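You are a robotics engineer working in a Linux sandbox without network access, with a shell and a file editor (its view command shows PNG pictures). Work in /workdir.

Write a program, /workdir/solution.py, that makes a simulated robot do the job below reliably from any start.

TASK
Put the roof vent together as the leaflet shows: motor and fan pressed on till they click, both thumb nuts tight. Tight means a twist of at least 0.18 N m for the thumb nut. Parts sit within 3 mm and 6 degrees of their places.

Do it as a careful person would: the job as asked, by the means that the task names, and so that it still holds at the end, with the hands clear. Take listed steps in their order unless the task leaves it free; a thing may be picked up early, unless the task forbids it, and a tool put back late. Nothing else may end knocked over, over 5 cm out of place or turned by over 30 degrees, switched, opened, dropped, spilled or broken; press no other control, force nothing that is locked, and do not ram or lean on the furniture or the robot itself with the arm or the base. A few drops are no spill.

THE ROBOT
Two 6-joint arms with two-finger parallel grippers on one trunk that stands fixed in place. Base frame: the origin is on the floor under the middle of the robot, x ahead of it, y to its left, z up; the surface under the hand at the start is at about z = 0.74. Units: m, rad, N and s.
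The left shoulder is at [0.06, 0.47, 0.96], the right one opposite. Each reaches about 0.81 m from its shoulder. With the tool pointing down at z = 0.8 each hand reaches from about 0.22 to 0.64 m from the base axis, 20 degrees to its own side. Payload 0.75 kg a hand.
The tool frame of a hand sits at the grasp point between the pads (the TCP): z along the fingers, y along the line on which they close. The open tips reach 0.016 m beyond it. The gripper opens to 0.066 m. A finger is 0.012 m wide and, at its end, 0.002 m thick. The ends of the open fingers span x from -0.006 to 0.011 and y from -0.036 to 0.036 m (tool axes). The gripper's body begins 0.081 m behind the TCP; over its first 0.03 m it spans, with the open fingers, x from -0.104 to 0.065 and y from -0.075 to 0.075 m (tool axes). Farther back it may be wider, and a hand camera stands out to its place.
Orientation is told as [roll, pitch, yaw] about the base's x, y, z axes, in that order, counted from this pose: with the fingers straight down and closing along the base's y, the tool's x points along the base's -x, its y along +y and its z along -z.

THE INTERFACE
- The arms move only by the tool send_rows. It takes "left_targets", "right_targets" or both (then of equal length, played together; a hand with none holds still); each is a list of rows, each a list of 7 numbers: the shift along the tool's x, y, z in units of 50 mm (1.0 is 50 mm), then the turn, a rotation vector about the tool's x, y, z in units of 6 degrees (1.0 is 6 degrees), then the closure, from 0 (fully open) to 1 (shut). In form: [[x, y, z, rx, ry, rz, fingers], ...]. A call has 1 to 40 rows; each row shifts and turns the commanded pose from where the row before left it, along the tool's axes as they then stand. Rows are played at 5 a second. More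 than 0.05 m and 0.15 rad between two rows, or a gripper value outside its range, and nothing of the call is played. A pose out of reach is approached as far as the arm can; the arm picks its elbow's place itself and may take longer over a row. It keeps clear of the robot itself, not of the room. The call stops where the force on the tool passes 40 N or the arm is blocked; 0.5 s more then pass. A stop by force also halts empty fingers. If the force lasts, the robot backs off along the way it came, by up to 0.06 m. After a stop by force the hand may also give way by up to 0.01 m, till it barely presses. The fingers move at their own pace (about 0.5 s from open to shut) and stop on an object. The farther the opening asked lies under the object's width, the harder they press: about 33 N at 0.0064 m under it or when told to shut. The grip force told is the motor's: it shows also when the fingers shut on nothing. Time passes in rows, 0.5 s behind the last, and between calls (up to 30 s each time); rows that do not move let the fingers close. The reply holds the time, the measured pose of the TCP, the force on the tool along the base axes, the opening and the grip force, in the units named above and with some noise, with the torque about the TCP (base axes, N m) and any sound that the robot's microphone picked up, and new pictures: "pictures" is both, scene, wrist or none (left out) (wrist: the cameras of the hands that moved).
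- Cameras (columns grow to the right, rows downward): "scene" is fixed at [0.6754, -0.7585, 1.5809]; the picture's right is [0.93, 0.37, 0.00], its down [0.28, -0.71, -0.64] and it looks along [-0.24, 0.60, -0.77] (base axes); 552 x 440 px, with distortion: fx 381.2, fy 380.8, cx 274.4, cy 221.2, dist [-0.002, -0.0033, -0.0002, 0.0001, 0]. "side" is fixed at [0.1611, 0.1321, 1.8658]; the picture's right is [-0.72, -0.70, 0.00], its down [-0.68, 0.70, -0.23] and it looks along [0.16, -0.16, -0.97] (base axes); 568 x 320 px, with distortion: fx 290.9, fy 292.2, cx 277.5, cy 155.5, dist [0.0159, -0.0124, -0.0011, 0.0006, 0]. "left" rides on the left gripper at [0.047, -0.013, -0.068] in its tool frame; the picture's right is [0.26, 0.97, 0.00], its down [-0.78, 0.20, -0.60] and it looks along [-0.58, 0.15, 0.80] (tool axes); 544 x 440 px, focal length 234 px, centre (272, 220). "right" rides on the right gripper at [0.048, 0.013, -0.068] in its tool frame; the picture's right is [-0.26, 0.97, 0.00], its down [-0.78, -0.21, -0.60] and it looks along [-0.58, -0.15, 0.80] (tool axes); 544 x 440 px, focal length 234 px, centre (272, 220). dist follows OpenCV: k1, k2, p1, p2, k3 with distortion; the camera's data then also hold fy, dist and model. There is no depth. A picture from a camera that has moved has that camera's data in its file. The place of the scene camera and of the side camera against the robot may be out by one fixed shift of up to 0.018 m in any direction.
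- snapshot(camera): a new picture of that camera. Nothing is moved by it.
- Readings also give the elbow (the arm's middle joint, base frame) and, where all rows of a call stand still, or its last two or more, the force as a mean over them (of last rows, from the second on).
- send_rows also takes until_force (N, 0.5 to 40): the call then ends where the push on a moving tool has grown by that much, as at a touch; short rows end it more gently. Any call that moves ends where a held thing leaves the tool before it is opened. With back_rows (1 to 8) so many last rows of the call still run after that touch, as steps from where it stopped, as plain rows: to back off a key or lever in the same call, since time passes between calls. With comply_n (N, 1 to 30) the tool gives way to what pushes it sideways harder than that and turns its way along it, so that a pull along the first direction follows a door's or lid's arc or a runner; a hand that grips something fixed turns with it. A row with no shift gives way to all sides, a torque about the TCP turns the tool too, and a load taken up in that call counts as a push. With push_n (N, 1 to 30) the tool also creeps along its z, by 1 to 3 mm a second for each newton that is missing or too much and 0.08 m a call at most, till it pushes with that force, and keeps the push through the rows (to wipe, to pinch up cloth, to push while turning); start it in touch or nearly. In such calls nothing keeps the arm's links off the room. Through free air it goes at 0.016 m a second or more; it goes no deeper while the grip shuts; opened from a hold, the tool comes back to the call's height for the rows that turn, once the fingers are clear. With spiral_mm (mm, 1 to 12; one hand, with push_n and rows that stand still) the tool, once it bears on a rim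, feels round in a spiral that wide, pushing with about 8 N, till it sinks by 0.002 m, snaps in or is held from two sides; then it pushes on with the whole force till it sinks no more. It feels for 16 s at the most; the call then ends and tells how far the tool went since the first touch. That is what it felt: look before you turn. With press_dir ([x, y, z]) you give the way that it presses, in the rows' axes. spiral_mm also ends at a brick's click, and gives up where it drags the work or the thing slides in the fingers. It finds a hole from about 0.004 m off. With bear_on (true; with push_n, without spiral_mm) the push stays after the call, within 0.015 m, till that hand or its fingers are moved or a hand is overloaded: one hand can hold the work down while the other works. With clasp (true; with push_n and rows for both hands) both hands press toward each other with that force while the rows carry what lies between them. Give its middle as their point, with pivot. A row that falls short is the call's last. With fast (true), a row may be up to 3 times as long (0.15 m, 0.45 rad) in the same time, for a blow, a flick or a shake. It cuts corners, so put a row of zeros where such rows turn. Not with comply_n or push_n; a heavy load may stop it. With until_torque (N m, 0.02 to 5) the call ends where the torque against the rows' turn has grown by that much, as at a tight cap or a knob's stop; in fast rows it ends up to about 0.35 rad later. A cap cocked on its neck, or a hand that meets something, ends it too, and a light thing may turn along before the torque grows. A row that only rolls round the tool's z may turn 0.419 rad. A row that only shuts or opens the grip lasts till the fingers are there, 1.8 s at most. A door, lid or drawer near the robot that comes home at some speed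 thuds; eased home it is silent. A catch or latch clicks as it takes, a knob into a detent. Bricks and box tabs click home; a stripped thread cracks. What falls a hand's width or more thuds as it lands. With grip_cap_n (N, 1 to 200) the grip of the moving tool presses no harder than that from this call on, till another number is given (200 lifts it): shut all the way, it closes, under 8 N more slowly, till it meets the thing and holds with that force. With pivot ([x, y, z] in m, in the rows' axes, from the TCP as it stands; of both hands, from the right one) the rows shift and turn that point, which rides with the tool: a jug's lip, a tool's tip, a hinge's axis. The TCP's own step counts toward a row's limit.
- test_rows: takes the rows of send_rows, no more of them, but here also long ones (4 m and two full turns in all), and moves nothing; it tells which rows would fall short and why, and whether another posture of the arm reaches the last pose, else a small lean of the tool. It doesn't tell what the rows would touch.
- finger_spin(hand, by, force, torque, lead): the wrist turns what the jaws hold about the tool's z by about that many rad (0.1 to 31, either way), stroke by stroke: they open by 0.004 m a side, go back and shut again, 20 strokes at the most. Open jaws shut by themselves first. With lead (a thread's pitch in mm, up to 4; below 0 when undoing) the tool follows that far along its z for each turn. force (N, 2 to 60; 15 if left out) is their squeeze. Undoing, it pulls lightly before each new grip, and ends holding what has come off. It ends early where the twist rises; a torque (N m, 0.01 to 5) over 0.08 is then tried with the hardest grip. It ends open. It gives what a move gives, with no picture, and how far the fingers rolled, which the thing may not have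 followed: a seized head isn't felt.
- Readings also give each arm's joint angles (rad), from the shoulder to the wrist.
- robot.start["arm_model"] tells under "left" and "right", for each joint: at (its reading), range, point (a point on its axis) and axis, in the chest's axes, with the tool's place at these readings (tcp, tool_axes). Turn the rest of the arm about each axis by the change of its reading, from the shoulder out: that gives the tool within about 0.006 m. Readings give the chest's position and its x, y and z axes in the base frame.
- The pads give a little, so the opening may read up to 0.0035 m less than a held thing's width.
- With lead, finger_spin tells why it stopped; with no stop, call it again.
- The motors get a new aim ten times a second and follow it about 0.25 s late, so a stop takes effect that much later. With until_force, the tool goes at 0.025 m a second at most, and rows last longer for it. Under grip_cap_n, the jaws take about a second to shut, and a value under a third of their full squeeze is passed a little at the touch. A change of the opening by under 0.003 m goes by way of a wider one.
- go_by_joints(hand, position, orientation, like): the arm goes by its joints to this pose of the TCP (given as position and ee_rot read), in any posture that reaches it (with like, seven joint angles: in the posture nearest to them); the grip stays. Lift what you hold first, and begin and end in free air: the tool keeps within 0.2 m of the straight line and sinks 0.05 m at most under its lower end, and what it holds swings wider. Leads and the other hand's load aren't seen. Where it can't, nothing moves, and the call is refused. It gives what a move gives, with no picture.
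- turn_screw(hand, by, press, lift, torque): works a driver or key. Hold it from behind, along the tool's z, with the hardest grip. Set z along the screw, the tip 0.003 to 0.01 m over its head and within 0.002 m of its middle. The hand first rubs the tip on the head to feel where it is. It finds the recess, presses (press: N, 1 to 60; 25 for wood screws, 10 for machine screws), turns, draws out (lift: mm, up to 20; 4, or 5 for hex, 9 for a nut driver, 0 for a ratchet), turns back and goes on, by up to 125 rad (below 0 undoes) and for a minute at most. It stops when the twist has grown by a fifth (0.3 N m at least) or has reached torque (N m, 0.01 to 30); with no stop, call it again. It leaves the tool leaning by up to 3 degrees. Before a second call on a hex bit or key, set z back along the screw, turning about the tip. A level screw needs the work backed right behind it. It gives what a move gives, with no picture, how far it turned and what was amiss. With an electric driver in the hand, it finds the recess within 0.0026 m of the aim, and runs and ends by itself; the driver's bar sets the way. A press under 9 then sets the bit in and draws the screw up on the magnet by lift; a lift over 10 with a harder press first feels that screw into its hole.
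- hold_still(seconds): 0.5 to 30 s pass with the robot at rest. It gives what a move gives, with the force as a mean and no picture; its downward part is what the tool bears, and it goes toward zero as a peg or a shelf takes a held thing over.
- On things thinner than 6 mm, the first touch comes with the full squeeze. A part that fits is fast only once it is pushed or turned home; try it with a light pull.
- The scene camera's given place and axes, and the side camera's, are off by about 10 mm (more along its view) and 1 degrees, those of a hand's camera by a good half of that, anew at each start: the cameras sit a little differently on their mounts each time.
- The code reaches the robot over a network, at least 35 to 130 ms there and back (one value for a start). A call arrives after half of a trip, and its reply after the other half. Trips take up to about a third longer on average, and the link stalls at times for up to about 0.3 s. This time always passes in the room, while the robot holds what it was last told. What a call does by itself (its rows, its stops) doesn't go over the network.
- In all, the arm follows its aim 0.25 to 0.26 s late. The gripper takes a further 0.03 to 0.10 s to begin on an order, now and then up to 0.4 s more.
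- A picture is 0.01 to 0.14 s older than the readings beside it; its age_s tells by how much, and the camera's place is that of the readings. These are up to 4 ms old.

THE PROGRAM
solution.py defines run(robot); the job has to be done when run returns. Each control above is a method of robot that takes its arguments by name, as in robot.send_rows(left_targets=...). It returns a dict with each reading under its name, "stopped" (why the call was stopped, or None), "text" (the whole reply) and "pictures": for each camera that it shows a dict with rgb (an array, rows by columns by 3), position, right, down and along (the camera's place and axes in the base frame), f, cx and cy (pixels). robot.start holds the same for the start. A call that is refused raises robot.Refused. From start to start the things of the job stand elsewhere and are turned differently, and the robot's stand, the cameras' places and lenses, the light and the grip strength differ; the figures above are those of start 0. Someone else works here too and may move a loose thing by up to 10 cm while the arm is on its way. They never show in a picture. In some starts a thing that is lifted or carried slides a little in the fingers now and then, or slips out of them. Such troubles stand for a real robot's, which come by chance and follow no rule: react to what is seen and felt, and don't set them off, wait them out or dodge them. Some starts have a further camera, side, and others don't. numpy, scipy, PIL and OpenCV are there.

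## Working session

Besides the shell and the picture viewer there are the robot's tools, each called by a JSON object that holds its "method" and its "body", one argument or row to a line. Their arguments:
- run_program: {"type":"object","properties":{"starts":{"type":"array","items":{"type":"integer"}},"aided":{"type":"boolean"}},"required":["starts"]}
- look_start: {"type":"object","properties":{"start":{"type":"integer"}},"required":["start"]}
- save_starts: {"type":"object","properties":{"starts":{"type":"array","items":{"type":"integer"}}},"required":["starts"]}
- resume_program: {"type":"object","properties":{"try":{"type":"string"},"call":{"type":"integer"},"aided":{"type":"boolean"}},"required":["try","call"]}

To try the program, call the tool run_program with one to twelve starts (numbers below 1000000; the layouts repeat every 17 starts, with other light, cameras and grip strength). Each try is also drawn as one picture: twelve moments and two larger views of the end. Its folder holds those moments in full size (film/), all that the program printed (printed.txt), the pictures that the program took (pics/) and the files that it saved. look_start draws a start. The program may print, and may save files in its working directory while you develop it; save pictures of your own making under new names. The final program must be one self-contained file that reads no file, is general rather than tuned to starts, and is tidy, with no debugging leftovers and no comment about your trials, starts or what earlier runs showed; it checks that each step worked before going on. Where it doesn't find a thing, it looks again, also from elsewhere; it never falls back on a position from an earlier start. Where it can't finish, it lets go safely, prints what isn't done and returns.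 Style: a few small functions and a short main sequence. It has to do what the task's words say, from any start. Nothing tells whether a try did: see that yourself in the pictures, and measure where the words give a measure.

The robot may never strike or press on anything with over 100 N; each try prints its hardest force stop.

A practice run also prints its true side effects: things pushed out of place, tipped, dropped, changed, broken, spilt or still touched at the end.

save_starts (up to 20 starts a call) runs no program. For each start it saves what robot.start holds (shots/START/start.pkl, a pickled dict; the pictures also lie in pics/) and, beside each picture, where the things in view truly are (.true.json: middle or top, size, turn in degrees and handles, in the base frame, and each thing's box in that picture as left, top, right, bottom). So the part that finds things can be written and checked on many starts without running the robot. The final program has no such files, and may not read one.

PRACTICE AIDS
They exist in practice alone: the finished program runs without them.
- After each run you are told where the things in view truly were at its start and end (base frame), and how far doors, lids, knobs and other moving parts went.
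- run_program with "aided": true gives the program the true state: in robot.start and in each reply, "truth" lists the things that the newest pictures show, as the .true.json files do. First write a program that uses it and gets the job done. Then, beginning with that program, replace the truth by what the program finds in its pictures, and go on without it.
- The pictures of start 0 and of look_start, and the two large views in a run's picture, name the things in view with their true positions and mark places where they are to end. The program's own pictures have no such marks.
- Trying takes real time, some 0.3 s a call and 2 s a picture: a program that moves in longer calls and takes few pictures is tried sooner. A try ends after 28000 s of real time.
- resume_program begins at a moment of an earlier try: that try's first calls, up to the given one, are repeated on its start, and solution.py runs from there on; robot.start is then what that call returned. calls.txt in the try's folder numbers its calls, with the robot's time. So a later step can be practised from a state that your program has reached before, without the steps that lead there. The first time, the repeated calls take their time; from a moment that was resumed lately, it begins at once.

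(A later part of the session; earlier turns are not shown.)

```bash
cd /workdir && cat src/d_job.py
```

```text
# ---------------------------------------------------------------- finding the parts

# Places on an arm's side of the table that its camera looks at, each with the tool's lean in degrees.
SWEEP = ((0.26, 0.14, -5), (0.42, 0.06, 10), (0.6, 0.17, 15), (0.58, 0.46, 15), (0.42, 0.36, 0), (0.26, 0.42, -15))


class Scene:
    """The arms and the parts, and the ways of looking at them."""

    def __init__(self, robot):
        self.robot, self.belief = robot, Belief(6 + len(KINDS))
        self.arms = [Arm(robot, side, self.belief) for side in ('left', 'right')]
        self.parts = [Part(self.belief, kind) for kind in KINDS]
        self.base = self.parts[0]

    def ground(self, points, reach, part=None):
        """For each point, how high the table or the other parts stand within that reach of it, seen from above."""
        tops = np.array([[0, 0, TABLE, 9]] + [[*apply(other.pose(), np.array([x, 0, top])), radius]
                                              for other in self.parts if other.known and other is not part
                                              for x, _, radius, _, top, _ in other.bulk])
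        near = norm(np.atleast_2d(points)[:, None, :2] - tops[:, :2], axis=2) < tops[:, 3] + reach
        return (near * tops[:, 2]).max(axis=1)

    def travel(self, arm, goal):
        """Goes to the goal high enough for the hand and its load to pass over all parts on the way."""
        here, other = arm.hand.pose(), self.arms[arm is self.arms[0]]
        if goal is not arm.rest and norm(other.hand.pose()[:3, 3] - other.rest[:3, 3]) > 0.05:
            self.travel(other, other.rest)
        load = [part for part in self.parts if part.known and part.parent is arm.hand]
        below = max([0.02] + [here[2, 3] - part.pose()[2, 3] for part in load])
        tops = [part.top for part in self.parts if part.known and part not in load
                and gap_to_line(part.xy, here[:2, 3], goal[:2, 3]) < part.radius + 0.14]
        floor, speed = max(tops + [TABLE + 0.02]) + below + 0.025, 0.12 if load else 0.2
        if norm(goal[:2, 3] - here[:2, 3]) > 0.012 or norm(turn_of(inv(here) @ goal)) > 10 * DEG:
            for end in (here, goal):
                if end[2, 3] < floor - 5 * MM:
                    arm.move(up(floor - end[2, 3]) @ end, speed)
        arm.move(goal, speed)

    def view(self, arm):
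        arm.hand.loosen([0.02 * DEG + arm.doubt * 0.5 * DEG] * 6)
        arm.camera.loosen(arm.doubt * np.array([MM] * 3 + [0.2 * DEG] * 3))
        return View(arm.snapshot(), arm.camera, self.parts)

    def look(self, arm, xy, distance, twist=0.0, lean=0.0):
        """A view with that place on the table in the middle of the picture's free half."""
        sight = apply(arm.camera.local, distance * np.array([0, -0.39, 0.92]))
        for lean in lean + np.arange(0, 60, 5) * DEG:
            goal = arm.tool(np.array([*xy, TABLE]), lean, twist=twist) @ pose(-sight)
            if arm.stretch(goal) < 0.98:
                break
        self.travel(arm, goal)
        return self.view(arm)

    def check(self, arm, *things):
        """Corrects the belief from a picture of these parts; those that stand have to be near their places."""
        view, sightings = self.view(arm), {}
        for thing in things:
            held = thing.parent is arm.hand
            seen, score, _ = view.search_hand(thing) if held else view.search(thing, thing.pose(), 22, 10 * DEG)
            change = inv(thing.pose()) @ seen
            note('  sight', thing.kind, round(score, 2), (change[:3, 3] / MM).round(1), (turn_of(change) / DEG).round())  # DEV
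            if score > (0.36 if norm(change[:3, 3]) < 2 * MM else 0.48):
                usual = [0.5 * MM] * 3 + [thing.wobble] * 3 if held else [0.5 * MM, 0.5 * MM, 0, 0, 0, 0.3 * DEG]
                thing.loosen(np.maximum(usual, np.abs(np.r_[change[:3, 3], turn_of(change)])))
                sightings[thing] = seen
            elif not held:
                shot(view, things, 'lost')  # DEV
                raise Lost(thing)
        if sightings:
            view.fit(sightings)
        shot(view, things, 'check')  # DEV

    def candidates(self, view, part):
        """Where the view may show this part standing on the table: (merit, pose)."""
        spots = [spot for spot in view.spots(part)[:5] if spot[2] > 0.35]
        found = [(view.search(part, on_table(spot[:2], part.yaw), 10), spot[2]) for spot in spots]
        return [(seen.score + 0.2 * colour, seen.pose) for seen, colour in found if seen.score > 0.62]

    def lock_on(self, view):
        """Fits the belief to the base and the fingers in this view; that is undone unless the base then suits well."""
        base = self.base
        tries = [view.search(base, on_table(spot[:2], base.yaw), 10) for spot in view.spots(base)[:4]]
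        tries += [view.search(base, base.pose(), 40, 15 * DEG)] if base.known else []
        for seen in sorted(tries, key=lambda seen: -seen.evidence)[:2]:
            before = self.belief.copy()
            if not base.known:
                base.stand(seen.pose[:2, 3], yaw_of(seen.pose))
            view.fit({base: seen.pose, **view.find_fingers(3)})
            note('  calibrate', round(seen.score, 2), round(seen.evidence), '->', round(view.match(base, base.pose(), 1).score, 2))  # DEV
            if view.match(base, base.pose(), 1).score > 0.72:
                return True
            self.belief.restore(before)
        return False

    def calibrate(self, arm):
        """Learns where the arm and its camera truly are from its fingers and from several views of the base."""
        places, misses = ((0.5, 0.05), (0.45, 0.2), (0.45, -0.1), (0.35, 0.05), (0.6, 0.05), (0.5, -0.25)), 0
        xy = self.base.xy if self.base.known else places[0]
        view = self.look(arm, xy, 0.38, lean=15 * DEG)
        view.fit(view.find_fingers(45))
        while not self.lock_on(view):
            misses += 1
            if misses > 2 * len(places):
                raise Trouble('the base is not to be seen')
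            view = self.look(arm, places[misses % len(places)], 0.38, misses * 5 * DEG * arm.sign, 15 * DEG)
        for distance, twist, lean in 2 * ((0.33, 0, 10), (0.27, 45, 10), (0.27, -40, 20), (0.24, 10, 0), (0.3, 80, 30)):
            if self.lock_on(self.look(arm, self.base.xy, distance, twist * DEG * arm.sign, lean * DEG)):
                arm.doubt *= 0.3
            if arm.doubt < 0.005:
                break

    def room(self, xy, part):
        """The gap that the part would have to its neighbours at that place."""
        return min([1] + [norm(other.xy - xy) - other.radius - part.radius
                          for other in self.parts if other.known and other is not part])

    def is_free(self, xy, part):
        """Whether no other part on the table takes up that place."""
        return all(norm(other.xy - xy) > max(0.85 * (other.radius + part.radius), 0.024)
                   for other in self.parts if other.known and other.parent is None and other is not part)

    def survey(self, missing, near=None):
        """Looks for these parts: round a place, if one is given, then all over the table, up to three times."""
        looks = [(arm, (x, y * arm.sign), 0.36, twist, lean)
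                 for twist in (0, 35, -35) for arm in self.arms[::-1] for x, y, lean in SWEEP]
        if near is not None:
            looks = [(self.arms[int(near[1] < 0)], near, 0.33, twist, 10) for twist in (0, 50, -50)] + looks
        found = []
        while not all(part.known for part in missing):
            if not looks:
                raise Trouble('not to be seen: ' + ', '.join(part.kind for part in missing if not part.known))
            arm, xy, distance, twist, lean = looks.pop(0)
            view = self.look(arm, xy, distance, twist * DEG, lean * DEG)
            for part in {part.kind: part for part in missing if not part.known}.values():
                found += [(*candidate, part.kind) for candidate in self.candidates(view, part)]
            swept = len(looks) in (0, 2 * len(SWEEP), 4 * len(SWEEP))
            needed = 0 if swept else np.inf if near is None else 0.82
            for merit, seen, kind in sorted(found, key=lambda candidate: -candidate[0]):
                part = next((part for part in missing if part.kind == kind and not part.known), None)
                if part and merit > needed and self.is_free(seen[:2, 3], part):
                    part.stand(seen[:2, 3], part.yaw + wrapped(yaw_of(seen) - part.yaw, PERIOD.get(kind, DEG)))
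                    note('  found', kind, round(merit, 2), part.xy.round(3), round(part.yaw / DEG))  # DEV

    def find(self, part):
        part.known = False
        self.survey([part], part.xy)


# ---------------------------------------------------------------- the job

SITE = np.array([0.345, 0.0])
# For each part (mm): how high above its underside it is gripped, how wide it is there and how far the hand opens;
# how high above the table it meets its post or stud, and how high it comes to rest.
SIZES = {'base': (45, 18.4, 40, 0, 0), 'screen': (13.5, 32.8, 55, 34.5, 9), 'motor': (17, 35, 57, 35, 27),
         'fan': (20, 20.4, 42, 68, 57.5), 'spacer': (26, 18, 40, 109, 50), 'dome': (39, 27.2, 49, 97, 80),
         'nut': (11, 26.3, 39, 109, 101)}
GRIP, WIDTH, OPEN, MOUTH, SEAT = ({kind: sizes[k] * MM for kind, sizes in SIZES.items()} for k in range(5))
# The hand as boxes in the tool frame: x from and to, half width, z from and to (mm). The first two open with it.
BOXES = np.array([[-8, 13, 10, -5, 17], [-25, 28, 30, -81, -5], [25, 72, 40, -111, -52], [-104, 65, 75, -200, -81]])
# How high above its goal the hand begins its short steps, and how far past a seat it may feel.
HOVER, OVER = 0.035, 0.008
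# The twist that is aimed at and the least that will do (N m), how far the wrist turns each way, and the thread.
FIRM, TIGHT, STROKE = 0.27, 0.21, 2.75
PITCH, NUT_HOME = 1 * MM, 95 * MM


class Job(Scene):
    """The handling of the parts."""

    def __init__(self, robot):
        super().__init__(robot)
        self.site, self.tight = SITE, []

    def clearance(self, goal, part, xy):
        """The gap between the open hand at that pose and all but the part, or pillar, that it grips at xy."""
        rims = [apply(other.pose(), circle(radius, 8 + int(radius / (2 * MM))) + [x, 0, top])
                for other in self.parts if other.known for x, _, radius, _, top, _ in other.bulk
                if (other is self.base or other is not part)
                and not (radius < 0.02 and norm(apply(other.pose(), np.array([x, 0, 0]))[:2] - xy) < 5 * MM)]
        points = np.vstack(rims)
        x, y, z = apply(inv(goal), points[points[:, 2] > apply(goal, PAD)[2] - 7 * MM]).T
        boxes = BOXES * MM + np.outer([1, 1, 0, 0], [0, 0, OPEN[part.kind] / 2, 0, 0])
        return min(norm(np.maximum([np.maximum(x0 - x, x - x1), abs(y) - half, np.maximum(z0 - z, z - z1)], 0),
                        axis=0).min(initial=1) for x0, x1, half, z0, z1 in boxes)

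    def grasps(self, arm, part, foot, lean, hover=HOVER):
        """The poses of the tool for holding the part with its underside at foot, those with most room first."""
        point = foot + [0, 0, GRIP[part.kind] + 4 * MM * abs(np.sin(lean))]
        goals = [arm.tool(point, lean, swing) @ pose(-PAD) for swing in sorted(np.arange(-90, 91, 15) * DEG, key=abs)]
        goals = [goal for goal in goals if max(arm.stretch(goal), arm.stretch(up(hover) @ goal)) <= 1]
        gaps = [min(self.clearance(goal, part, foot[:2]), 12 * MM) for goal in goals]
        return [goals[k] for k in np.argsort(np.negative(gaps), kind='stable') if gaps[k] > 3 * MM]

    def plan(self, part, start, ends, hover=HOVER, most=44, turn=None):
        """An arm that can hold the part at the start and at one of the ends with one lean, as little as may be.

        With turn, the part is to be turned by that much or half a turn more. Returns the arm, its poses and the end."""
        for lean in sorted(np.arange(-20, most + 1, 4) * DEG, key=lambda lean: abs(lean - DEG)):
            for arm in sorted(self.arms, key=lambda arm: norm(start + ends[0] - 2 * arm.shoulder)):
                firsts = self.grasps(arm, part, start, lean)
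                for end in ends if firsts else ():
                    for last in self.grasps(arm, part, end, lean, hover):
                        suited = [first for first in firsts
                                  if turn is None or abs(wrapped(yaw_of(last @ inv(first)) - turn, np.pi)) < 8 * DEG]
                        while suited and not arm.can_take(suited[0]):
                            firsts = [first for first in firsts if first is not suited[0]]
                            suited.pop(0)
                        if suited and arm.can_take(last):
                            return arm, suited[0], last, end
        return None

    def descend(self, arm, goal, point, things, depth=0.0):
        """Lowers that point of the tool in short steps, guided by pictures, to the goal and as much deeper.

        Stopped well short of that depth, it feels round for a way on. Returns how far below the goal it got."""
        next_look, wiggles, pushes, heard = np.inf, [2.5 * MM, 3.5 * MM], [], len(arm.sounds)
        for _ in range(70):
            height = (apply(arm.hand.pose(), point) - apply(goal(), point))[2]
            pushes.append(arm.push)
            stopped = arm.push > np.median(pushes[:9]) + 5.5
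            note('   down', ((apply(goal(), point) - apply(arm.hand.pose(), point)) / MM).round(1), (turn_of(goal() @ inv(arm.hand.pose())) / DEG).round(1), arm.reply[arm.side + '_force'])  # DEV
            if stopped and wiggles and OVER - depth < height - 3.5 * MM < 0 and not arm.sounds[heard:]:
                note('  wiggle', round(-height / MM, 1))  # DEV
                arm.wiggle(wiggles.pop(0))
                continue
            if height + depth < 1.5 * MM or stopped or arm.sounds[heard:]:
                break
            if 6 * MM < height < next_look:
                next_look = 0.6 * height
                self.check(arm, *things)
            arm.steer(goal(), point, min(3 * MM, height + depth))
        return -height

    def close_on(self, arm, part, goal):
        """Lowers the open hand round the part and shuts it."""
        seen_as = part if part.known else self.base
        self.descend(arm, goal, PAD, [seen_as])
        self.check(arm, seen_as)
        for count in range(8):
            miss = apply(inv(arm.hand.pose()) @ goal(), PAD) - PAD
            if (np.abs(miss) < np.array([1.5, 2.5, 2.5]) * MM * (1 + count / 7)).all():
                break
            arm.steer(goal(), PAD, np.clip(miss[2], -3 * MM, 3 * MM))
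        else:
            raise Trouble('the hand did not get round the ' + part.kind)
        arm.grip(0)
        note('  width', arm.hand.opening, 'miss', (miss / MM).round(1), count)  # DEV
        if abs(arm.hand.opening - WIDTH[part.kind]) > 2.5 * MM:
            raise Trouble('the hand missed the ' + part.kind)

    def pick(self, arm, part, tool, foot=np.zeros(3)):
        """Grips the part, or the pillar at that place of it, with the tool turned as in that pose."""
        def goal():
            return placed(tool, apply(part.pose(), foot) + offset)

        offset = tool[:3, 3] - apply(part.pose(), foot)
        arm.closure = 1 - OPEN[part.kind] / 0.066
        self.travel(arm, up(0.06) @ goal())
        self.check(arm, part if part.known else self.base)
        arm.move(up(HOVER) @ goal())
        self.close_on(arm, part, goal)

    def lift(self, arm, part, tool):
        """Picks the part up and looks how it lies in the hand."""
        self.pick(arm, part, tool)
        if part.parent is None:
            part.origin = part.pose()
        part.attach(arm.hand, [MM] * 3 + [2 * part.wobble] * 3)
        self.check(arm, part)
        arm.rise(0.035)
        note('  held', (part.local[:3, 3] / MM).round(1), (part.local[:2, 2] / DEG).round(1))  # DEV

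    def release(self, arm, part):
        arm.play([up(4 * MM) @ arm.aim])
        arm.grip(OPEN[part.kind])
        arm.rise(0.045)

    def lower(self, arm, part, target, others, depth):
        """Brings the held part over its target and lowers it; returns how deep it got."""
        def goal():
            return target() @ inv(part.local)

        self.travel(arm, up(HOVER + 0.015) @ goal())
        self.check(arm, part, *others)
        arm.move(up(HOVER) @ goal())
        return self.descend(arm, goal, part.local[:3, 3], [part, *others], depth)

    def put_down(self, arm, part, place):
        self.lower(arm, part, lambda: place, [], OVER)
        part.stand(part.xy)
        self.release(arm, part)

    def attempt(self, step, part):
        """Does a step with a part; after trouble it lets go, finds the part anew and tries again."""
        for tries_left in range(5, -1, -1):
            try:
                return step(part)
            except (Trouble, self.robot.Refused) as trouble:
                note('TROUBLE', step.__name__, part.kind, trouble)  # DEV
                print('Trouble with the %s: %s' % (part.kind, trouble))
                self.let_go()
                if not tries_left:
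                    raise
                lost = trouble.part if isinstance(trouble, Lost) else part
                self.find(lost.parent or lost)

    def let_go(self):
        """Puts back what is held, opens the hands and takes them up, clear of the parts."""
        for arm in self.arms:
            for part in [part for part in self.parts if part.known and part.parent is arm.hand]:
                with contextlib.suppress(Trouble):
                    if arm.hand.opening > WIDTH[part.kind] / 2:
                        self.put_down(arm, part, part.origin)
                part.stand(part.xy)
            if arm.closure == 1:
                arm.grip(arm.hand.opening + 0.013)
            with contextlib.suppress(Trouble):
                if arm.hand.pose()[2, 3] < TABLE + 0.2:
                    arm.rise(0.06)

    # ---- making room

    def off_the_way(self, part, xy):
        """The gap that the part would have at that place to the base on its way to the site."""
        return gap_to_line(xy, self.base.xy, self.site) - part.radius - self.base.radius

    def plan_shift(self, part, suits=lambda foot: True):
        """Like plan, for the way to a free place that suits, near the arms and out of the base's way."""
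        def room(xy):
            return min(self.room(xy, part), self.off_the_way(part, xy) - 0.02, 2 * (xy[0] - part.radius - 0.25), 0.06)

        spots = [np.array([x, y]) for x in np.arange(0.29, 0.56, 0.02) for y in np.arange(-0.56, 0.57, 0.02)]
        spots = [xy for xy in spots if room(xy) > 0.02]
        spots.sort(key=lambda xy: norm(xy - part.xy) + xy[0] - 5 * room(xy))
        ends = list(itertools.islice(filter(suits, (np.r_[xy, TABLE] for xy in spots)), 30))
        return ends and self.plan(part, part.pose()[:3, 3], ends)

    def shift(self, part, plan=None):
        """Moves the part to a better place on the table."""
        plan = plan or self.plan_shift(part)
        if not plan:
            raise Trouble('there is no way to move the ' + part.kind)
        arm, first, last, end = plan
        note('SHIFT', part.kind, part.xy.round(3), end[:2].round(2), arm.side, 'lean', round(np.arcsin(-first[2, 0]) / DEG))  # DEV
        self.lift(arm, part, first)
        self.put_down(arm, part, on_table(end[:2], yaw_of(last @ part.local)))

    def stud(self, side):
        return apply(self.base.pose(), np.array([side * STUD, 0, 0]))

    def base_is_handy(self):
        """Whether the base stands crosswise, with its middle in reach of both arms and each stud in reach of one."""
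        def reaches(arm, side, lean):
            return arm.stretch(arm.tool(self.stud(side) + [0, 0, 0.17], lean)) < 0.99

        return (abs(np.cos(self.base.yaw)) < 0.6 and all(reaches(arm, 0, 6 * DEG) for arm in self.arms)
                and all(any(reaches(arm, side, 0) for arm in self.arms) for side in (-1, 1)))

    def drag(self, base):
        """Slides the pillar that is farther from its place at the site some way toward it."""
        left = 1 if np.sin(base.yaw) > 0 else -1
        ways = {side: np.r_[SITE + [0, STUD * side * left], TABLE] - self.stud(side) for side in (-1, 1)}
        for side in sorted(ways, key=lambda side: -norm(ways[side])):
            way = ways[side] * min(1, 0.1 / norm(ways[side]))
            plan = self.plan(base, self.stud(side), [self.stud(side) + way], hover=0)
            if plan:
                break
        else:
            raise Trouble('there is no way to move the base')
        arm, first, *_ = plan
        note('DRAG', arm.side, side, base.xy.round(3), round(base.yaw / DEG), way.round(3), 'lean', round(np.arcsin(-first[2, 0]) / DEG))  # DEV
        self.pick(arm, base, first, np.array([side * STUD, 0, 0]))
        here = arm.hand.pose()
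        swing = arm.heading(here[:3, 3] + way) - arm.heading(here[:3, 3])
        arm.move(placed(pose(turn=(0, 0, swing)) @ here, here[:3, 3] + way), 0.05)
        arm.play([arm.aim] * 4)
        arm.grip(OPEN['base'])
        arm.rise(0.09)
        self.find(base)

    def bring_base(self):
        """Clears a way for the base and slides it, by one pillar and the other, to where both arms reach it."""
        for _ in range(12):
            self.site = self.base.xy if self.base_is_handy() else SITE
            for part in sorted(self.parts[1:], key=lambda part: -norm(part.xy - self.base.xy)):
                if part.known and (self.off_the_way(part, part.xy) < 0.025 or part.xy[0] < 0.26):
                    self.attempt(self.shift, part)
            if self.base_is_handy():
                return
            self.attempt(self.drag, self.base)
        raise Trouble('the base would not come within reach')

    # ---- putting together

    def side_for(self, part):
        """Where on the base the part goes: 0 is the post; of a pair, the left one takes the left stud."""
        for twin in self.parts:
            if twin.kind == part.kind and twin is not part:
                away = -twin.local[0, 3] if twin in self.base.fitted else np.sin(self.base.yaw) * (part.xy - twin.xy)[1]
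                return 1 if away > 0 else -1
        return 0

    def plan_fit(self, part, side):
        """Like plan, for the way to the part's seat; if there is none, the part is first moved to a better place."""
        def way_from(foot, most=8, turn=None):
            return self.plan(part, foot, [self.stud(side) + [0, 0, seat]], MOUTH[part.kind] - seat + HOVER, most, turn)

        seat = SEAT[part.kind]
        for _ in range(3):
            plan = way_from(part.pose()[:3, 3], 24, self.base.yaw - part.yaw if part.kind == 'dome' else None)
            if plan:
                return plan
            self.shift(part, self.plan_shift(part, lambda foot: way_from(foot + [0.02, 0, 0])))
        raise Trouble('the %s cannot be brought to its place' % part.kind)

    def fit(self, part):
        """Puts the part on its post or stud, feels that it is seated, and presses it home if it is to click."""
        base, kind, side = self.base, part.kind, self.side_for(part)
        mouth, seat = MOUTH[kind], SEAT[kind]
        if kind != 'nut' and norm(base.xy - self.site) > 0.03:
            self.bring_base()
        arm, first, last, _ = self.plan_fit(part, side)
        local = inv(first) @ part.pose()
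        yaw = yaw_of(inv(base.pose()) @ last @ local)
        yaw -= wrapped(yaw, np.pi) * (kind == 'dome')
        note('FIT', kind, side, arm.side, 'lean', round(np.arcsin(-first[2, 0]) / DEG))  # DEV
        self.travel(arm, base.pose() @ pose((side * STUD, 0, mouth + 0.02), (0, 0, yaw)) @ inv(local))
        self.check(arm, base)
        self.lift(arm, part, first)
        heard = len(arm.sounds)
        for count in range(4):
            aside = 0.8 * MM * np.sqrt(count) * np.array([np.cos(2.4 * count), np.sin(2.4 * count)])
            place = pose((side * STUD + aside[0], aside[1], mouth), (0, 0, yaw))
            depth = self.lower(arm, part, lambda: base.pose() @ place, [base] * (kind != 'dome'), mouth - seat + OVER)
            note('  depth', round(depth / MM, 1), 'of', round((mouth - seat) / MM), [t for t in true_of(self.robot, kind) if t[0][2] > .755], true_of(self.robot, 'base'))  # DEV
            if 'snap' in arm.sounds[heard:] or abs(mouth - depth - seat) < 4 * MM:
                break
            arm.rise(max(depth, 0) + 0.025)
        else:
            raise Trouble('the %s would not go on' % kind)
        part.reset(base, pose((side * STUD, 0, seat), (0, 0, yaw_of(inv(base.pose()) @ part.pose()))),
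                   [MM] * 3 + [0.5 * DEG] * 3)
        if kind in ('motor', 'fan'):
            self.click(arm, part, heard)
        self.release(arm, part)
        if arm.sounds[heard:][-1:] == ['pop']:
            raise Trouble('the %s came loose again' % kind)
        base.absorb(part)

    def click(self, arm, part, heard):
        """Presses the held part, harder each time, until it clicks."""
        for force in range(4, 33, 4):
            if arm.sounds[heard:][-1:] == ['snap']:
                return
            arm.press(force)
        raise Trouble('the %s did not click' % part.kind)

    def tighten(self, nut):
        """Runs the nut down stroke by stroke until it holds against the twist asked, also from a fresh grip."""
        def goal():
            return placed(tool, nut.pose()[:3, 3] + [0, 0, GRIP['nut']]) @ pose(-PAD)

        arm = min(self.arms, key=lambda arm: norm(nut.pose()[:3, 3] - arm.shoulder))
        tool = arm.tool(nut.pose()[:3, 3])
        tool = tool @ pose(turn=(0, 0, -STROKE - arm.spin * arm.joints_for(tool)[5]))
        self.pick(arm, nut, goal())
        twists = [self.stroke(arm, nut, 0)]
        while len(twists) < 2 or min(twists[-2:]) < TIGHT:
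            if len(twists) > 13 or nut.local[2, 3] < NUT_HOME - 3 * MM:
                raise Trouble('a nut does not get tight')
            self.release(arm, nut)
            self.base.loosen([2 * MM, 2 * MM, 0, 0, 0, 1.5 * DEG])
            arm.move(up(0.022) @ goal())
            self.close_on(arm, nut, goal)
            twists.append(self.stroke(arm, nut, twists[-1]))
            note('  stroke', np.round(twists[-1], 2), round(np.median(arm.idle or [0]), 3), round(nut.local[2, 3] / MM, 1), true_of(self.robot, 'nut'), true_of(self.robot, 'base'))  # DEV
        self.release(arm, nut)
        if nut.local[2, 3] < NUT_HOME + 2.5 * MM and 'crack' not in arm.sounds:
            self.tight.append(nut)

    def stroke(self, arm, nut, before):
        """Turns the held nut till it is firm or the wrist is at its end; returns the twist that it bore."""
        strains, careful = [], 4 * (before > 0.09)
        arm.relax()
        while len(strains) < 20 and abs(arm.hand.opening - WIDTH['nut']) < 2.5 * MM:
            start = arm.spin * arm.hand.joints[5]
            free_run = (nut.local[2, 3] - NUT_HOME - 0.4 * MM) / PITCH * 2 * np.pi
            if start > STROKE - 0.05:
                break
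            if careful or free_run < 0.25:
                arm.roll(min(3 * DEG if careful else 12 * DEG, STROKE - start), 0.06)
                careful = max(careful - 1, 0)
            elif arm.roll(min(1.9, free_run, STROKE - start), 0.07, until_torque=0.15):
                arm.idle.append(arm.twist)
            else:
                careful = 8
            nut.local = up(-PITCH * (arm.spin * arm.hand.joints[5] - start) / (2 * np.pi)) @ nut.local
            strain = arm.twist - np.median(arm.idle or [0.15])
            note('   roll', round(arm.hand.joints[5] / DEG), round(arm.twist, 2), arm.hand.opening, arm.reply[arm.side + '_force'])  # DEV
            if strain > FIRM:
                return strain
            if strain > 0.09:
                strains, careful = strains + [strain], 4
        return np.percentile(strains or [0], 75)

    # ---- beginning and end

    def get_ready(self):
        """Finds all parts and brings the base to where it can be worked on."""
        for arm in self.arms:
            arm.jump(arm.rest)
        for arm in self.arms:
            self.calibrate(arm)
        self.survey(self.parts[1:])
        save(self, 'survey')  # DEV
        self.bring_base()
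        save(self, 'base')  # DEV

    def withdraw(self):
        with contextlib.suppress(Trouble, self.robot.Refused):
            self.let_go()
            for arm in self.arms:
                self.travel(arm, arm.rest)

    def left_to_do(self):
        return (['fit the ' + part.kind for part in self.parts[1:] if part not in self.base.fitted]
                + ['tighten a nut' for part in self.parts if part.kind == 'nut' and part not in self.tight])


def run(robot):
    job = Job(robot)
    job.start0 = robot.start  # DEV
    try:
        job.get_ready()
        for part in job.parts[1:]:
            job.attempt(job.fit, part)
            save(job, 'step%d' % len(job.base.fitted))  # DEV
        for nut in job.parts[-2:]:
            job.attempt(job.tighten, nut)
    except (Trouble, robot.Refused) as trouble:
        print('Stopped:', trouble)
    job.withdraw()
    print('Not done: ' + ', '.join(job.left_to_do()) if job.left_to_do() else 'The vent is put together.')
```

```bash
cd /workdir && cat src/z_dev.py dev/full.py dev/drop.py dev/plansim.py dev/sum.sh dev/ed.py dev/hunt.py dev/drops.py
```

```text
# ---- development harness (not part of the final program)
import pickle, time, re
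np.set_printoptions(suppress=True, linewidth=170)
LOG = []
final_run = run
NOTES = open('notes.txt', 'w')
def note(*a): print('#%d' % (len(LOG) - 1), *a, file=NOTES, flush=True)
class Logged:
    def __init__(s, robot): s._r = robot; s.start = robot.start; s.Refused = robot.Refused; s.keep('start', {}, robot.start); s.truth = robot.start.get('truth')
    def keep(s, name, kw, r):
        r = dict(r); r['pictures'] = {k: dict(p, rgb=cv2.imencode('.png', np.asarray(p['rgb']))[1]) for k, p in r.get('pictures', {}).items()}
        LOG.append((name, kw, r))
    def __getattr__(s, name):
        def call(**kw):
            r = getattr(s._r, name)(**kw); s.keep(name, kw, r)
            if r.get('truth'): s.truth = r['truth']
            ex = [l for l in r['text'].split('\n') if l and not re.match(r'(left|right)[_ ](pos|ee|force|mean|ft|grip|finger|elbow|joint)|stops so far|chest|time|pic|truth|taken', l)]
            if ex: note(name, ' | '.join(ex)[:600])
            return r
        return call
def shot(view, things, tag):
    k = len(LOG) - 1; p = list(LOG[k][2]['pictures'].values())[0]; im = cv2.imdecode(p['rgb'], 1)[..., ::-1] if p['rgb'].ndim < 3 else p['rgb'][..., ::-1]
    im = cv2.resize(np.uint8(255 * (im / 255.) ** .7), None, fx=2, fy=2, interpolation=cv2.INTER_CUBIC)
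    for t in things:
        for u, v in (view.outline(t, t.pose())[1] + .5) * 2 - .5: cv2.circle(im, (int(u * 16), int(v * 16)), 14, (0, 0, 255), -1, cv2.LINE_AA, 4)
    cv2.imwrite('o%03d_%s_%s.jpg' % (k, tag, things[0].kind), im)
def true_of(robot, name): return [(t['centre'], t['yaw'], t['tilt'], t['foot_top_z'][0]) for t in robot.truth or [] if t['name'].endswith(name)]
def run(robot):
    import traceback
    try: main(Logged(robot))
    except Exception: note(traceback.format_exc()); print(traceback.format_exc()[-300:])
    finally: pickle.dump(LOG, open('log.pkl', 'wb'))

def save(job, name):
    fr = job.belief.frames; idx = lambda f: None if f is None else fr.index(f)
    st = dict(call=len(LOG) - 1, cov=job.belief.cov.copy(), frames=[dict({k: v for k, v in vars(f).items() if k not in ('belief', 'fingers', 'parent', 'fitted')}, parent=idx(f.parent), fitted=[idx(p) for p in getattr(f, 'fitted', [])]) for f in fr],
              arms=[{k: v for k, v in vars(a).items() if k in ('aim', 'closure', 'doubt', 'adrift', 'sounds', 'idle')} for a in job.arms], start=job.start0, site=getattr(job, 'site', None))
    pickle.dump(st, open('state_%s.pkl' % name, 'wb')); note('SAVED', name)
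def load(robot, path):
    st = pickle.load(open(path, 'rb')); now = robot.start; robot.start = st['start']; job = new_job(robot); fr = job.belief.frames
    job.belief.cov = st['cov']; job.site = st['site']
    for f, d in zip(fr, st['frames']):
        for k, v in d.items():
            setattr(f, k, v)
        f.parent = None if d['parent'] is None else fr[d['parent']]; f.fitted = [fr[i] for i in d['fitted']]
    for a, d in zip(job.arms, st['arms']): vars(a).update(d); a.note(now)
    return job
def new_job(robot):
    job = Job(robot); job.start0 = robot.start; return job
def build(job):
    for part in job.parts[1:]:
        if part not in job.base.fitted: job.attempt(job.fit, part); save(job, 'step%d' % len(job.base.fitted))
    for nut in job.parts[-2:]: job.attempt(job.tighten, nut)
    job.withdraw(); print('left', job.left_to_do())
def main(robot): final_run(robot)
BASES = [(.505,.007),(.535,-.027),(.474,.087),(.452,-.05),(.522,.021),(.519,-.019),(.475,.1),(.412,-.005),(.549,-.025),(.471,.001),(.442,-.016),(.575,.073)]
def drop(job, part, over, rng):
    if over:
        side = job.side_for(part); arm, first, last, end = job.plan_fit(part, side)
        way = part.xy - end[:2]; xy = end[:2] + way / norm(way) * rng.uniform(.015, .06 + part.radius)
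    else:
        arm, first, last, end = job.plan_shift(part); xy = end[:2]
    job.lift(arm, part, first)
    goal = placed(last, np.r_[xy + (last[:2, 3] - end[:2]), TABLE + .109 + .025 + GRIP[part.kind] + .011 + .03 * (part.kind == 'nut' and over)])
    way = (goal - arm.hand.pose())[:3, 3] * [1, 1, 0]; way *= rng.choice([0.001, .024]) / norm(way)
    job.travel(arm, pose(-2 * way) @ goal)
    aims = [pose(way * k) @ arm.aim for k in (1, 2, 3)]; rows = arm.rows(aims)
    for r in rows[1:]: r[6] = 1 - (WIDTH[part.kind] + .008) / .066
    arm.note(job.robot.send_rows(**{arm.side + '_targets': rows})); arm.aim = aims[-1]; arm.closure = rows[-1][6]
    part.stand(part.xy); part.known = False; arm.rise(.06)
    xy = part.xy; arm = job.arms[int(xy[1] < 0)]; ks = []
    for twist, lean in ((0, 10), (60, 10), (-60, 10), (0, -10)):
        job.look(arm, xy, .3, twist * DEG, lean * DEG); ks.append(len(LOG) - 1)
    name = 'drop%d' % job.parts.index(part); save(job, name)
    t = min((t for t in job.robot.truth if t['name'].endswith(part.kind)), key=lambda t: norm(t['centre'][:2] - xy), default=None)
    note('DROP', name, ks, part.kind, over, xy.round(3), job.base.xy.round(3), t)
    if t and not over: part.stand(np.array(t['centre'][:2]))
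def main(robot):
    job = new_job(robot); b = [t for t in robot.truth if 'base' in t['name']][0]['centre'][:2]
    n = int(np.argmin(norm(np.subtract(BASES, b), axis=1))); rng = np.random.default_rng(n); stage = [0, 1, 2, 3, 5, 6][n % 6]
    job.get_ready()
    for part in job.parts[1:1 + stage]: job.attempt(job.fit, part)
    for part in job.parts[2 + stage:] + [job.parts[1 + stage]]:
        over = part is job.parts[1 + stage]
        if over or part.kind in ('motor', 'spacer') or part is job.parts[-1]:
            try: job.attempt(lambda p: drop(job, p, over, rng), part)
            except Exception as e: note('FAILED', part.kind, repr(e))
import sys, pickle, time, os
os.chdir('/tmp'); src=''.join(open('/workdir/src/'+f).read() for f in ('a_model.py','b_view.py','c_arm.py','d_job.py'))
LOG=[]; OUT=[]
def note(*a):
    if a[0] in('SHIFT','DRAG','FIT','TROUBLE'): OUT.append(a)
def true_of(*a): return []
def save(*a): pass
exec(src)
lay=pickle.load(open('/workdir/dev/layouts.pkl','rb'))
class R:
    def test_rows(s,**k): return dict(text='')
_ct=Arm.can_take
def ct(s,g):
    b=apply(g,np.array([0,0,-.1])); return _ct(s,g) and (g[2,3]>.83 or b[0]>(.24 if abs(g[0,0])<.9 else .228)+.008)
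Arm.can_take=ct
class Sim(Job):
    def travel(s,*a): pass
    def check(s,arm,*t,**k): return list(t)
    def find(s,p): pass
    def let_go(s): pass
    def release(s,arm,p): arm.hand.local=inv(arm.hand.parent.pose())@arm.rest; arm.hand.joints=arm.hand.solve(arm.hand.local,arm.hand.zero)
    def click(s,*a): pass
    def tighten(s,nut):
        arm=min(s.arms,key=lambda arm:norm(nut.pose()[:3,3]-arm.shoulder)); OUT.append(('T',round(arm.stretch(arm.tool(nut.pose()[:3,3]+[0,0,.05])),2)))
    def pick(s,arm,part,tool,foot=None):
        s.foot=foot; arm.hand.local=inv(arm.hand.parent.pose())@tool; arm.hand.joints=arm.joints_for(tool); arm.grip=arm.play=arm.rise=lambda *a:None
        def move(goal,speed):
            way=goal[:3,3]-tool[:3,3]; b=s.base; p=apply(b.pose(),foot)[:2]; c=b.xy.copy(); d=way[:2]/50
            for _ in range(50):
                u=(p-c)/norm(p-c); tail=p-u*.17; p=p+d; u=(p-tail)/norm(p-tail); c=p-u*STUD
                g=s.room(c,b)
                if g<0.004: OUT.append(('BUMP',round(g*1e3))); 
            u=u*np.sign(foot[0]); b.stand(c,np.arctan2(u[1],u[0]))
        arm.move=move
    def lift(s,arm,part,tool): s.pick(arm,part,tool); part.reset(arm.hand,inv(tool)@part.pose(),[1]*6)
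    def lower(s,arm,part,target,things,depth): arm.hand.local=inv(arm.hand.parent.pose())@target()@inv(part.local); arm.hand.joints=arm.joints_for(arm.hand.pose()); return depth-OVER
for i in map(int,sys.argv[1:]) if sys.argv[1:] else range(17):
    r=R(); r.start=pickle.load(open(f'/workdir/shots/{i}/start.pkl','rb')); job=Sim(r); OUT.clear(); t=time.time()
    for n,c,y in lay[i]:
        k=n.split()[-1]; p=next((p for p in job.parts if p.kind==k and not p.known),None)
        if p: p.stand(np.array(c),y*DEG)
    try: job.bring_base(); OUT.append(('@',job.base.xy.round(2),round(job.base.yaw/DEG))); [job.attempt(job.fit,p) for p in job.parts[1:]]; [job.tighten(p) for p in job.parts[-2:]]
    except Trouble as e: OUT.append(('FAIL',e))
    def f(a):
        if a[0]=='SHIFT': return 'S:%s>%d,%d%s%d'%(a[1][:3],a[3][0]*100+.5,round(a[3][1]*100),a[4][0],a[6])
        if a[0]=='DRAG': return 'D%s%d'%(a[1][0],a[7])
        if a[0]=='FIT': return '%s%s%d'%(a[1][:2],a[3][0].upper(),a[5])
        return ''.join(map(str,a))
    o=[f(a) for a in OUT]; o=[x for k,x in enumerate(o) if not(x.startswith('BUMP') and o[k+1].startswith('BUMP'))]
    print(i,' '.join(o),'%.0fs'%(time.time()-t))
#!/bin/bash
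# sum.sh RUN : key lines
grep -E 'SHIFT|DRAG|FIT|TROUBLE|depth|stroke|heard|found' runs/$1/notes.txt | sed -E 's/, / /g; s/\[\(//g; s/\)\]//g; s/send_rows //' | cut -c1-${2:-150}
A,B,C,D='src/a_model.py','src/b_view.py','src/c_arm.py','src/d_job.py'
def rep(f,a,b,n=1):
    s=open(f).read(); assert s.count(a)>=1,(f,a); assert n==0 or s.count(a)==n,(a,s.count(a)); open(f,'w').write(s.replace(a,b))
def between(f,a,b,new):
    s=open(f).read(); i=s.index(a); j=s.index(b,i) if b else len(s); open(f,'w').write(s[:i]+new+s[j:])
import sys,time,numpy as np,cv2; sys.path.insert(0,'/workdir/dev'); import off,drops; from mont import mont
np.set_printoptions(suppress=True,linewidth=170); G=off.env(); ims=[]
cs=[c for c in drops.cases() if c['t']['centre'][2]>.7 and np.linalg.norm(c['xy']-c['t']['centre'][:2])<.15 and (c['over'] or c['t']['tilt']==90)]
sel=eval(sys.argv[1]) if len(sys.argv)>1 else range(len(cs))
for i in sel:
    if i>=len(cs): break
    c=cs[i]; L,job,view,part=drops.setup(c,G); part.known=False
    # parts dropped earlier stand in the belief although they may lie
    views=[view(k)[1].keep() for k in c['ks'][:3]]; t0=time.time()
    w=G['hunt'](views,part,c['xy'],job.ground(c['xy'],part.radius+.02)[0])
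    s=[v.match(part,w,1) for v in views]; mid=G['apply'](w,np.array([0,0,c['t']['size'][2]/2]))
    print(i,c['run'][4:],c['kind'],'err',((mid-c['t']['centre'])*1e3).round(),'tilt',round(np.degrees(np.arccos(w[2,2]))),c['t']['tilt'],[round(float(x.score),2) for x in s],[round(x.evidence) for x in s],'%.0fs'%(time.time()-t0),flush=True)
    row=[]
    for v in views:
        im=np.uint8(np.clip(v.rgb*1.3,0,255)[...,::-1]).copy(); u0,v0=np.clip(v.project(mid[None])[0].astype(int)-70,0,[404,300])
        im=cv2.resize(im[v0:v0+140,u0:u0+140],None,fx=2,fy=2,interpolation=cv2.INTER_CUBIC)
        for a,b in (v.outline(part,w)[1]+.5-[u0,v0])*2-.5: cv2.circle(im,(int(a),int(b)),1,(0,0,255),-1)
        row.append(im)
    cv2.imwrite('/workdir/view/h%02d.png'%i,np.hstack(row))
import sys,pickle,re,numpy as np,cv2; sys.path.insert(0,'/workdir/dev'); import off
def cases(prefix='037'):
    import glob
    out=[]
    for f in sorted(glob.glob('/workdir/runs/%s_*/notes.txt'%prefix),key=lambda f:int(re.findall(r'start(\d+)',f)[0])):
        for l in open(f):
            m=re.match(r'#\d+ DROP (\w+) (\[.*?\]) (\w+) (\w+) \[(.*?)\] \[.*?\] (.*)',l)
            if m: out.append(dict(run=f.split('/')[-2],state=m[1],ks=eval(m[2]),kind=m[3],over=m[4]=='True',xy=np.array(m[5].split(),float),t=eval(m[6])))
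    return out
def setup(c,G):
    L,job,view=off.load(c['run'],G); st=pickle.load(open('/workdir/runs/%s/state_%s.pkl'%(c['run'],c['state']),'rb')); fr=job.belief.frames; job.belief.cov=st['cov']
    for f,d in zip(fr,st['frames']):
        vars(f).update({k:v for k,v in d.items() if k!='own'}); f.parent=None if d['parent'] is None else fr[d['parent']]; f.fitted=[fr[i] for i in d['fitted']]
    for a,d in zip(job.arms,st['arms']): vars(a).update(d)
    return L,job,view,job.parts[int(c['state'][4:])]
if __name__=='__main__':
    ims=[]
    for c in cases():
        if c['over'] or c['t']['tilt']==90 and c['t']['centre'][2]>.7 and len(ims)<2:
            L=pickle.load(open('/workdir/runs/%s/log.pkl'%c['run'],'rb')); p=list(L[c['ks'][0]][2]['pictures'].values())[0]
            im=np.ascontiguousarray(cv2.imdecode(p['rgb'],1)[:280,92:452,::-1]); cv2.putText(im,c['run'][9:]+c['kind'],(4,16),0,.6,(0,255,255)); ims.append(im)
    from mont import mont; mont(ims,'/workdir/view/a.png',5)
```

```bash
cd /workdir && diff -r src_036 src; ls runs | tail -40; ls dev
```

```text
diff -r src_036/a_model.py src/a_model.py
5a6
> import types
264,265c265,271
<     def top(self):
<         return self.pose()[2, 3] + max(tube[4] for tube in self.bulk)
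---
>     def height(self):
>         return max(tube[4] for tube in self.bulk)
> 
>     def rims(self, where):
>         """Points round the tops and bottoms of the part's tubes if it has that pose."""
>         return apply(where, np.vstack([circle(radius, 8 + int(radius / (2 * MM))) + [x, 0, z]
>                                        for x, _, radius, *ends, _ in self.bulk for z in ends]))
diff -r src_036/b_view.py src/b_view.py
5a6,7
> # The farthest that an outline is shifted over a picture, in pixels.
> BORDER = 80
23c25
<         self.slopes = np.array([cv2.GaussianBlur(cv2.dilate(slope, np.ones((3, 3))), (0, 0), 1.2)
---
>         self.slopes = np.array([np.pad(cv2.GaussianBlur(cv2.dilate(slope, np.ones((3, 3))), (0, 0), 1.2), BORDER)
25a28,42
>     def keep(self):
>         """Makes the view last when the hand moves on, with the edges of the fingers and known parts taken out."""
>         slopes = self.slopes[:, BORDER:-BORDER, BORDER:-BORDER]
>         slopes[:, self.cover(self.fingers)] = 0
>         for part in [part for part in self.parts if part.known]:
>             _, pixels, normals = self.outline(part, part.pose())
>             for (u, v), k in zip(np.int32(pixels + 0.5), self.bins(normals)):
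>                 slopes[np.arange(k - 1, k + 2) % 8, v - 3:v + 4, u - 3:u + 4] = 0
>         self.camera, self.fingers = types.SimpleNamespace(pose=self.camera.pose().copy), []
>         return self
> 
>     @staticmethod
>     def bins(normals):
>         return np.int32(np.round(np.arctan2(normals[:, 1], normals[:, 0]) * 8 / np.pi)) % 8
> 
60,61d76
<         slopes = np.pad(self.slopes, ((0, 0), (reach, reach), (reach, reach)))
<         bins = np.int32(np.round(np.arctan2(normals[:, 1], normals[:, 0]) * 8 / np.pi)) % 8
63,64c78,79
<         for (u, v), k in zip(np.int32(pixels + 0.5), bins):
<             scores += slopes[k, v:v + 2 * reach + 1, u:u + 2 * reach + 1]
---
>         for (u, v), k in zip(np.int32(pixels + 0.5) + BORDER - reach, self.bins(normals)):
>             scores += self.slopes[k, v:v + 2 * reach + 1, u:u + 2 * reach + 1]
66,68c81,84
<         rates = [(self.project(points + axis * MM) - pixels).mean(axis=0) for axis in where[:3, :2].T]
<         slide = np.linalg.lstsq(np.transpose(rates), shift, rcond=0.01)[0] * MM
<         return Sighting(where @ pose((*slide, 0)), scores.max() / (len(points) + 8), scores.max() - 0.3 * len(points))
---
>         axes = (np.eye(3) if thing in self.parts else where[:3, :3])[:, :2]
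>         rates = [(self.project(points + axis * MM) - pixels).mean(axis=0) for axis in axes.T]
>         slide = axes @ np.linalg.lstsq(np.transpose(rates), shift, rcond=0.01)[0] * MM
>         return Sighting(pose(slide) @ where, scores.max() / (len(points) + 8), scores.max() - 0.3 * len(points))
155a172,203
> 
> 
> def hunt(views, part, xy, ground):
>     """The pose, at any tilt and at most as high as it can lie on the ground near xy, that suits all views best."""
>     def rate(where):
>         sunk = max(TABLE - 2 * MM - part.rims(where)[:, 2].min(), 0)
>         return sum(view.match(part, where, 0).evidence for view in views) - sunk / MM * 5
> 
>     def turned(where, shift, turn):
>         return pose(shift) @ where @ pose(middle, turn) @ pose(-middle)
> 
>     chance, middle = np.random.default_rng(0), np.array([0, 0, part.height / 2])
>     squat, tries = part.radius > part.height, []
>     for view in views * 200:
>         tilt = min(chance.uniform(0, 45 if squat else 130), 90) * DEG
>         where = pose(xy.tolist() + [0], (0, 0, chance.uniform(0, 360 * DEG))) @ pose(turn=(0, tilt, 0))
>         where = where @ pose(turn=(0, 0, chance.uniform(0, 360 * DEG))) @ pose(-middle)
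>         where = up(TABLE + (ground - TABLE) * chance.random() ** 3 - part.rims(where)[:, 2].min()) @ where
>         tries.append((view.match(part, where, BORDER), view.camera.pose()[:3, 3]))
>     poses = []
>     for seen, eye in sorted(tries, key=lambda one: -one[0].evidence)[:30]:
>         ray = eye - apply(seen.pose, middle)
>         poses.append(max((pose(ray / ray[2] * rise) @ seen.pose for rise in np.arange(-30, 61, 6) * MM), key=rate))
>     rated = [(rate(where), where) for where in poses]
>     for spread in 0.8 ** np.arange(12):
>         rated = sorted(rated, key=lambda one: -one[0])[:int(2 + 10 * spread)]
>         for k, (merit, where) in enumerate(rated):
>             for _ in range(14):
>                 size = spread * chance.random(6).round()
>                 other = turned(where, *np.split(chance.normal(0, size * np.repeat([3 * MM, 12 * DEG], 3)), 2))
>                 rated[k] = merit, where = max((merit, where), (rate(other), other), key=lambda one: one[0])
>     return max(rated, key=lambda one: one[0])[1]
diff -r src_036/d_job.py src/d_job.py
17a18,25
>     def ground(self, points, reach, part=None):
>         """For each point, how high the table or the other parts stand within that reach of it, seen from above."""
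>         tops = np.array([[0, 0, TABLE, 9]] + [[*apply(other.pose(), np.array([x, 0, top])), radius]
>                                               for other in self.parts if other.known and other is not part
>                                               for x, _, radius, _, top, _ in other.bulk])
>         near = norm(np.atleast_2d(points)[:, None, :2] - tops[:, :2], axis=2) < tops[:, 3] + reach
>         return (near * tops[:, 2]).max(axis=1)
> 
033_start109
033_start113
033_start114
033_start115
034_start103
035_start119
035_start122
035_start123
035_start124
035_start125
035_start127
035_start128
035_start129
035_start133
035_start134
035_start135
036_start204
036_start205
036_start206
036_start207
036_start208
036_start209
036_start210
036_start211
036_start212
036_start213
036_start214
036_start215
037_start0
037_start1
037_start10
037_start11
037_start2
037_start3
037_start4
037_start5
037_start6
037_start7
037_start8
037_start9
ba.py
ba2.pkl
ba2.py
ba_T.pkl
cal.py
cal2.py
cal3.py
cal4.py
calls.py
cams.pkl
chk.py
cover.py
crop.py
cur.py
drop.py
drops.py
e1.py
e2.py
e3.py
e4.py
e5.py
e6.py
e7.py
ed.py
fanfit.py
fing.py
fing2.py
fit0.py
full.py
hunt.py
ins.py
j1.py
j2.py
j3.py
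j4.py
k1.py
k2.py
k3.py
k4.py
kin0.py
layouts.pkl
lib0.py
lib1.py
mont.py
moved.py
n1.py
off.py
off1.py
off2.py
off3.py
plansim.py
plot.py
poses_007_start2.pkl
poses_007_start7.pkl
poses_007_start9.pkl
r1.py
replay.py
rings.py
rows0.pkl
rows6.pkl
rowsum.py
rp.py
scores.py
sum.sh
t1.pkl
t1.py
tilt.py
tr.py
truepose.py
x1.py
x10.py
x11.py
x12.py
x13.py
x14.py
x15.py
x16.py
x2.py
x3.py
x4.py
x5.py
x6.py
x7.py
x8.py
x9.py
xlib.py
```

```bash
cd /workdir && cat dev/moved.py dev/off.py; grep -h -E "Trouble|Stopped|Not done" runs/03[1356]_*/printed.txt | sort | uniq -c | sort -rn | cut -c1-220; grep -l -E "left the|slipped|leaves" runs/0[23]*/notes.txt runs/036*/printed.txt 2>/dev/null
```

```text
"""list jumps of things between successive truths that are not near a hand's grip"""
import sys,pickle,numpy as np
for run in sys.argv[1:]:
    L=pickle.load(open('runs/%s/log.pkl'%run,'rb')); tr=[int(l.split()[0][1:]) for l in open('runs/%s/notes.txt'%run) if 'TROUBLE' in l]
    for k in tr:
        line=next(l for l in open('runs/%s/notes.txt'%run) if l.startswith('#%d TROUBLE'%k)); kind=line.split(' the ')[1].split()[0] if 'is not where' in line else line.split()[3]
        seq=[]
        for j in range(max(0,k-40),min(k+3,len(L))):
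            t=str([([round(c*1e3) for c in x['centre']],round(x['yaw']),x['tilt']) for x in L[j][2].get('truth') or [] if x['name'].endswith(kind)]).replace(',','').replace('[','').replace(']','')
            if t and (not seq or seq[-1][1]!=t): seq.append((j,t))
        print(run[4:],k,line.split('TROUBLE')[1].strip()[:45],'|',*['%d:%s'%s for s in seq[-4:]])
"""offline access to logged pictures with the current src"""
import sys,pickle,os
def env(srcdir='src'):
    src=''.join(open('/workdir/%s/%s'%(srcdir,f)).read() for f in ('a_model.py','b_view.py','c_arm.py','d_job.py'))
    G=dict(LOG=[0],note=lambda*a:None,shot=lambda*a:None,save=lambda*a:None,true_of=lambda*a:[])
    exec(compile(src,'sol','exec'),G); return G
def load(run,G):
    import cv2
    L=pickle.load(open('/workdir/runs/%s/log.pkl'%run,'rb'))
    def dec(r): r=dict(r); r['pictures']={k:dict(p,rgb=cv2.imdecode(p['rgb'],1)) for k,p in r.get('pictures',{}).items()}; return r
    class R: start=dec(L[0][2]); Refused=OSError
    job=G['Job'](R())
    def view(k):
        r=dec(L[k][2]); side=list(r['pictures'])[0]; arm=job.arms[side=='right']; arm.note(r); arm.snapshot=lambda:r['pictures'][side]; return arm,job.view(arm)
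    return L,job,view
      1 Trouble with the spacer: stopped in row 1 (right hand): the held thing left the tool; the commanded pose is now the measured one
      1 Trouble with the nut: the nut is not where it was
      1 Trouble with the fan: stopped in row 15 (left hand): the held thing left the tool; the commanded pose is now the measured one
      1 Stopped: not to be seen: spacer
      1 Stopped: not to be seen: fan
      1 Not done: fit the screen, fit the motor, fit the fan, fit the spacer, fit the spacer, fit the dome, fit the nut, fit the nut, tighten a nut, tighten a nut
      1 Not done: fit the fan, fit the spacer, fit the spacer, fit the dome, fit the nut, fit the nut, tighten a nut, tighten a nut
      1 <run_path>.Trouble: not to be seen: nut
      1     raise Trouble('not to be seen: ' + ', '.join(part.kind for part in missing if not part.known))
runs/027_start2/notes.txt
runs/028_start0/notes.txt
runs/028_start5/notes.txt
runs/033_start104/notes.txt
runs/035_start127/notes.txt
runs/037_start0/notes.txt
runs/037_start4/notes.txt
runs/036_start209/printed.txt
runs/036_start213/printed.txt
```

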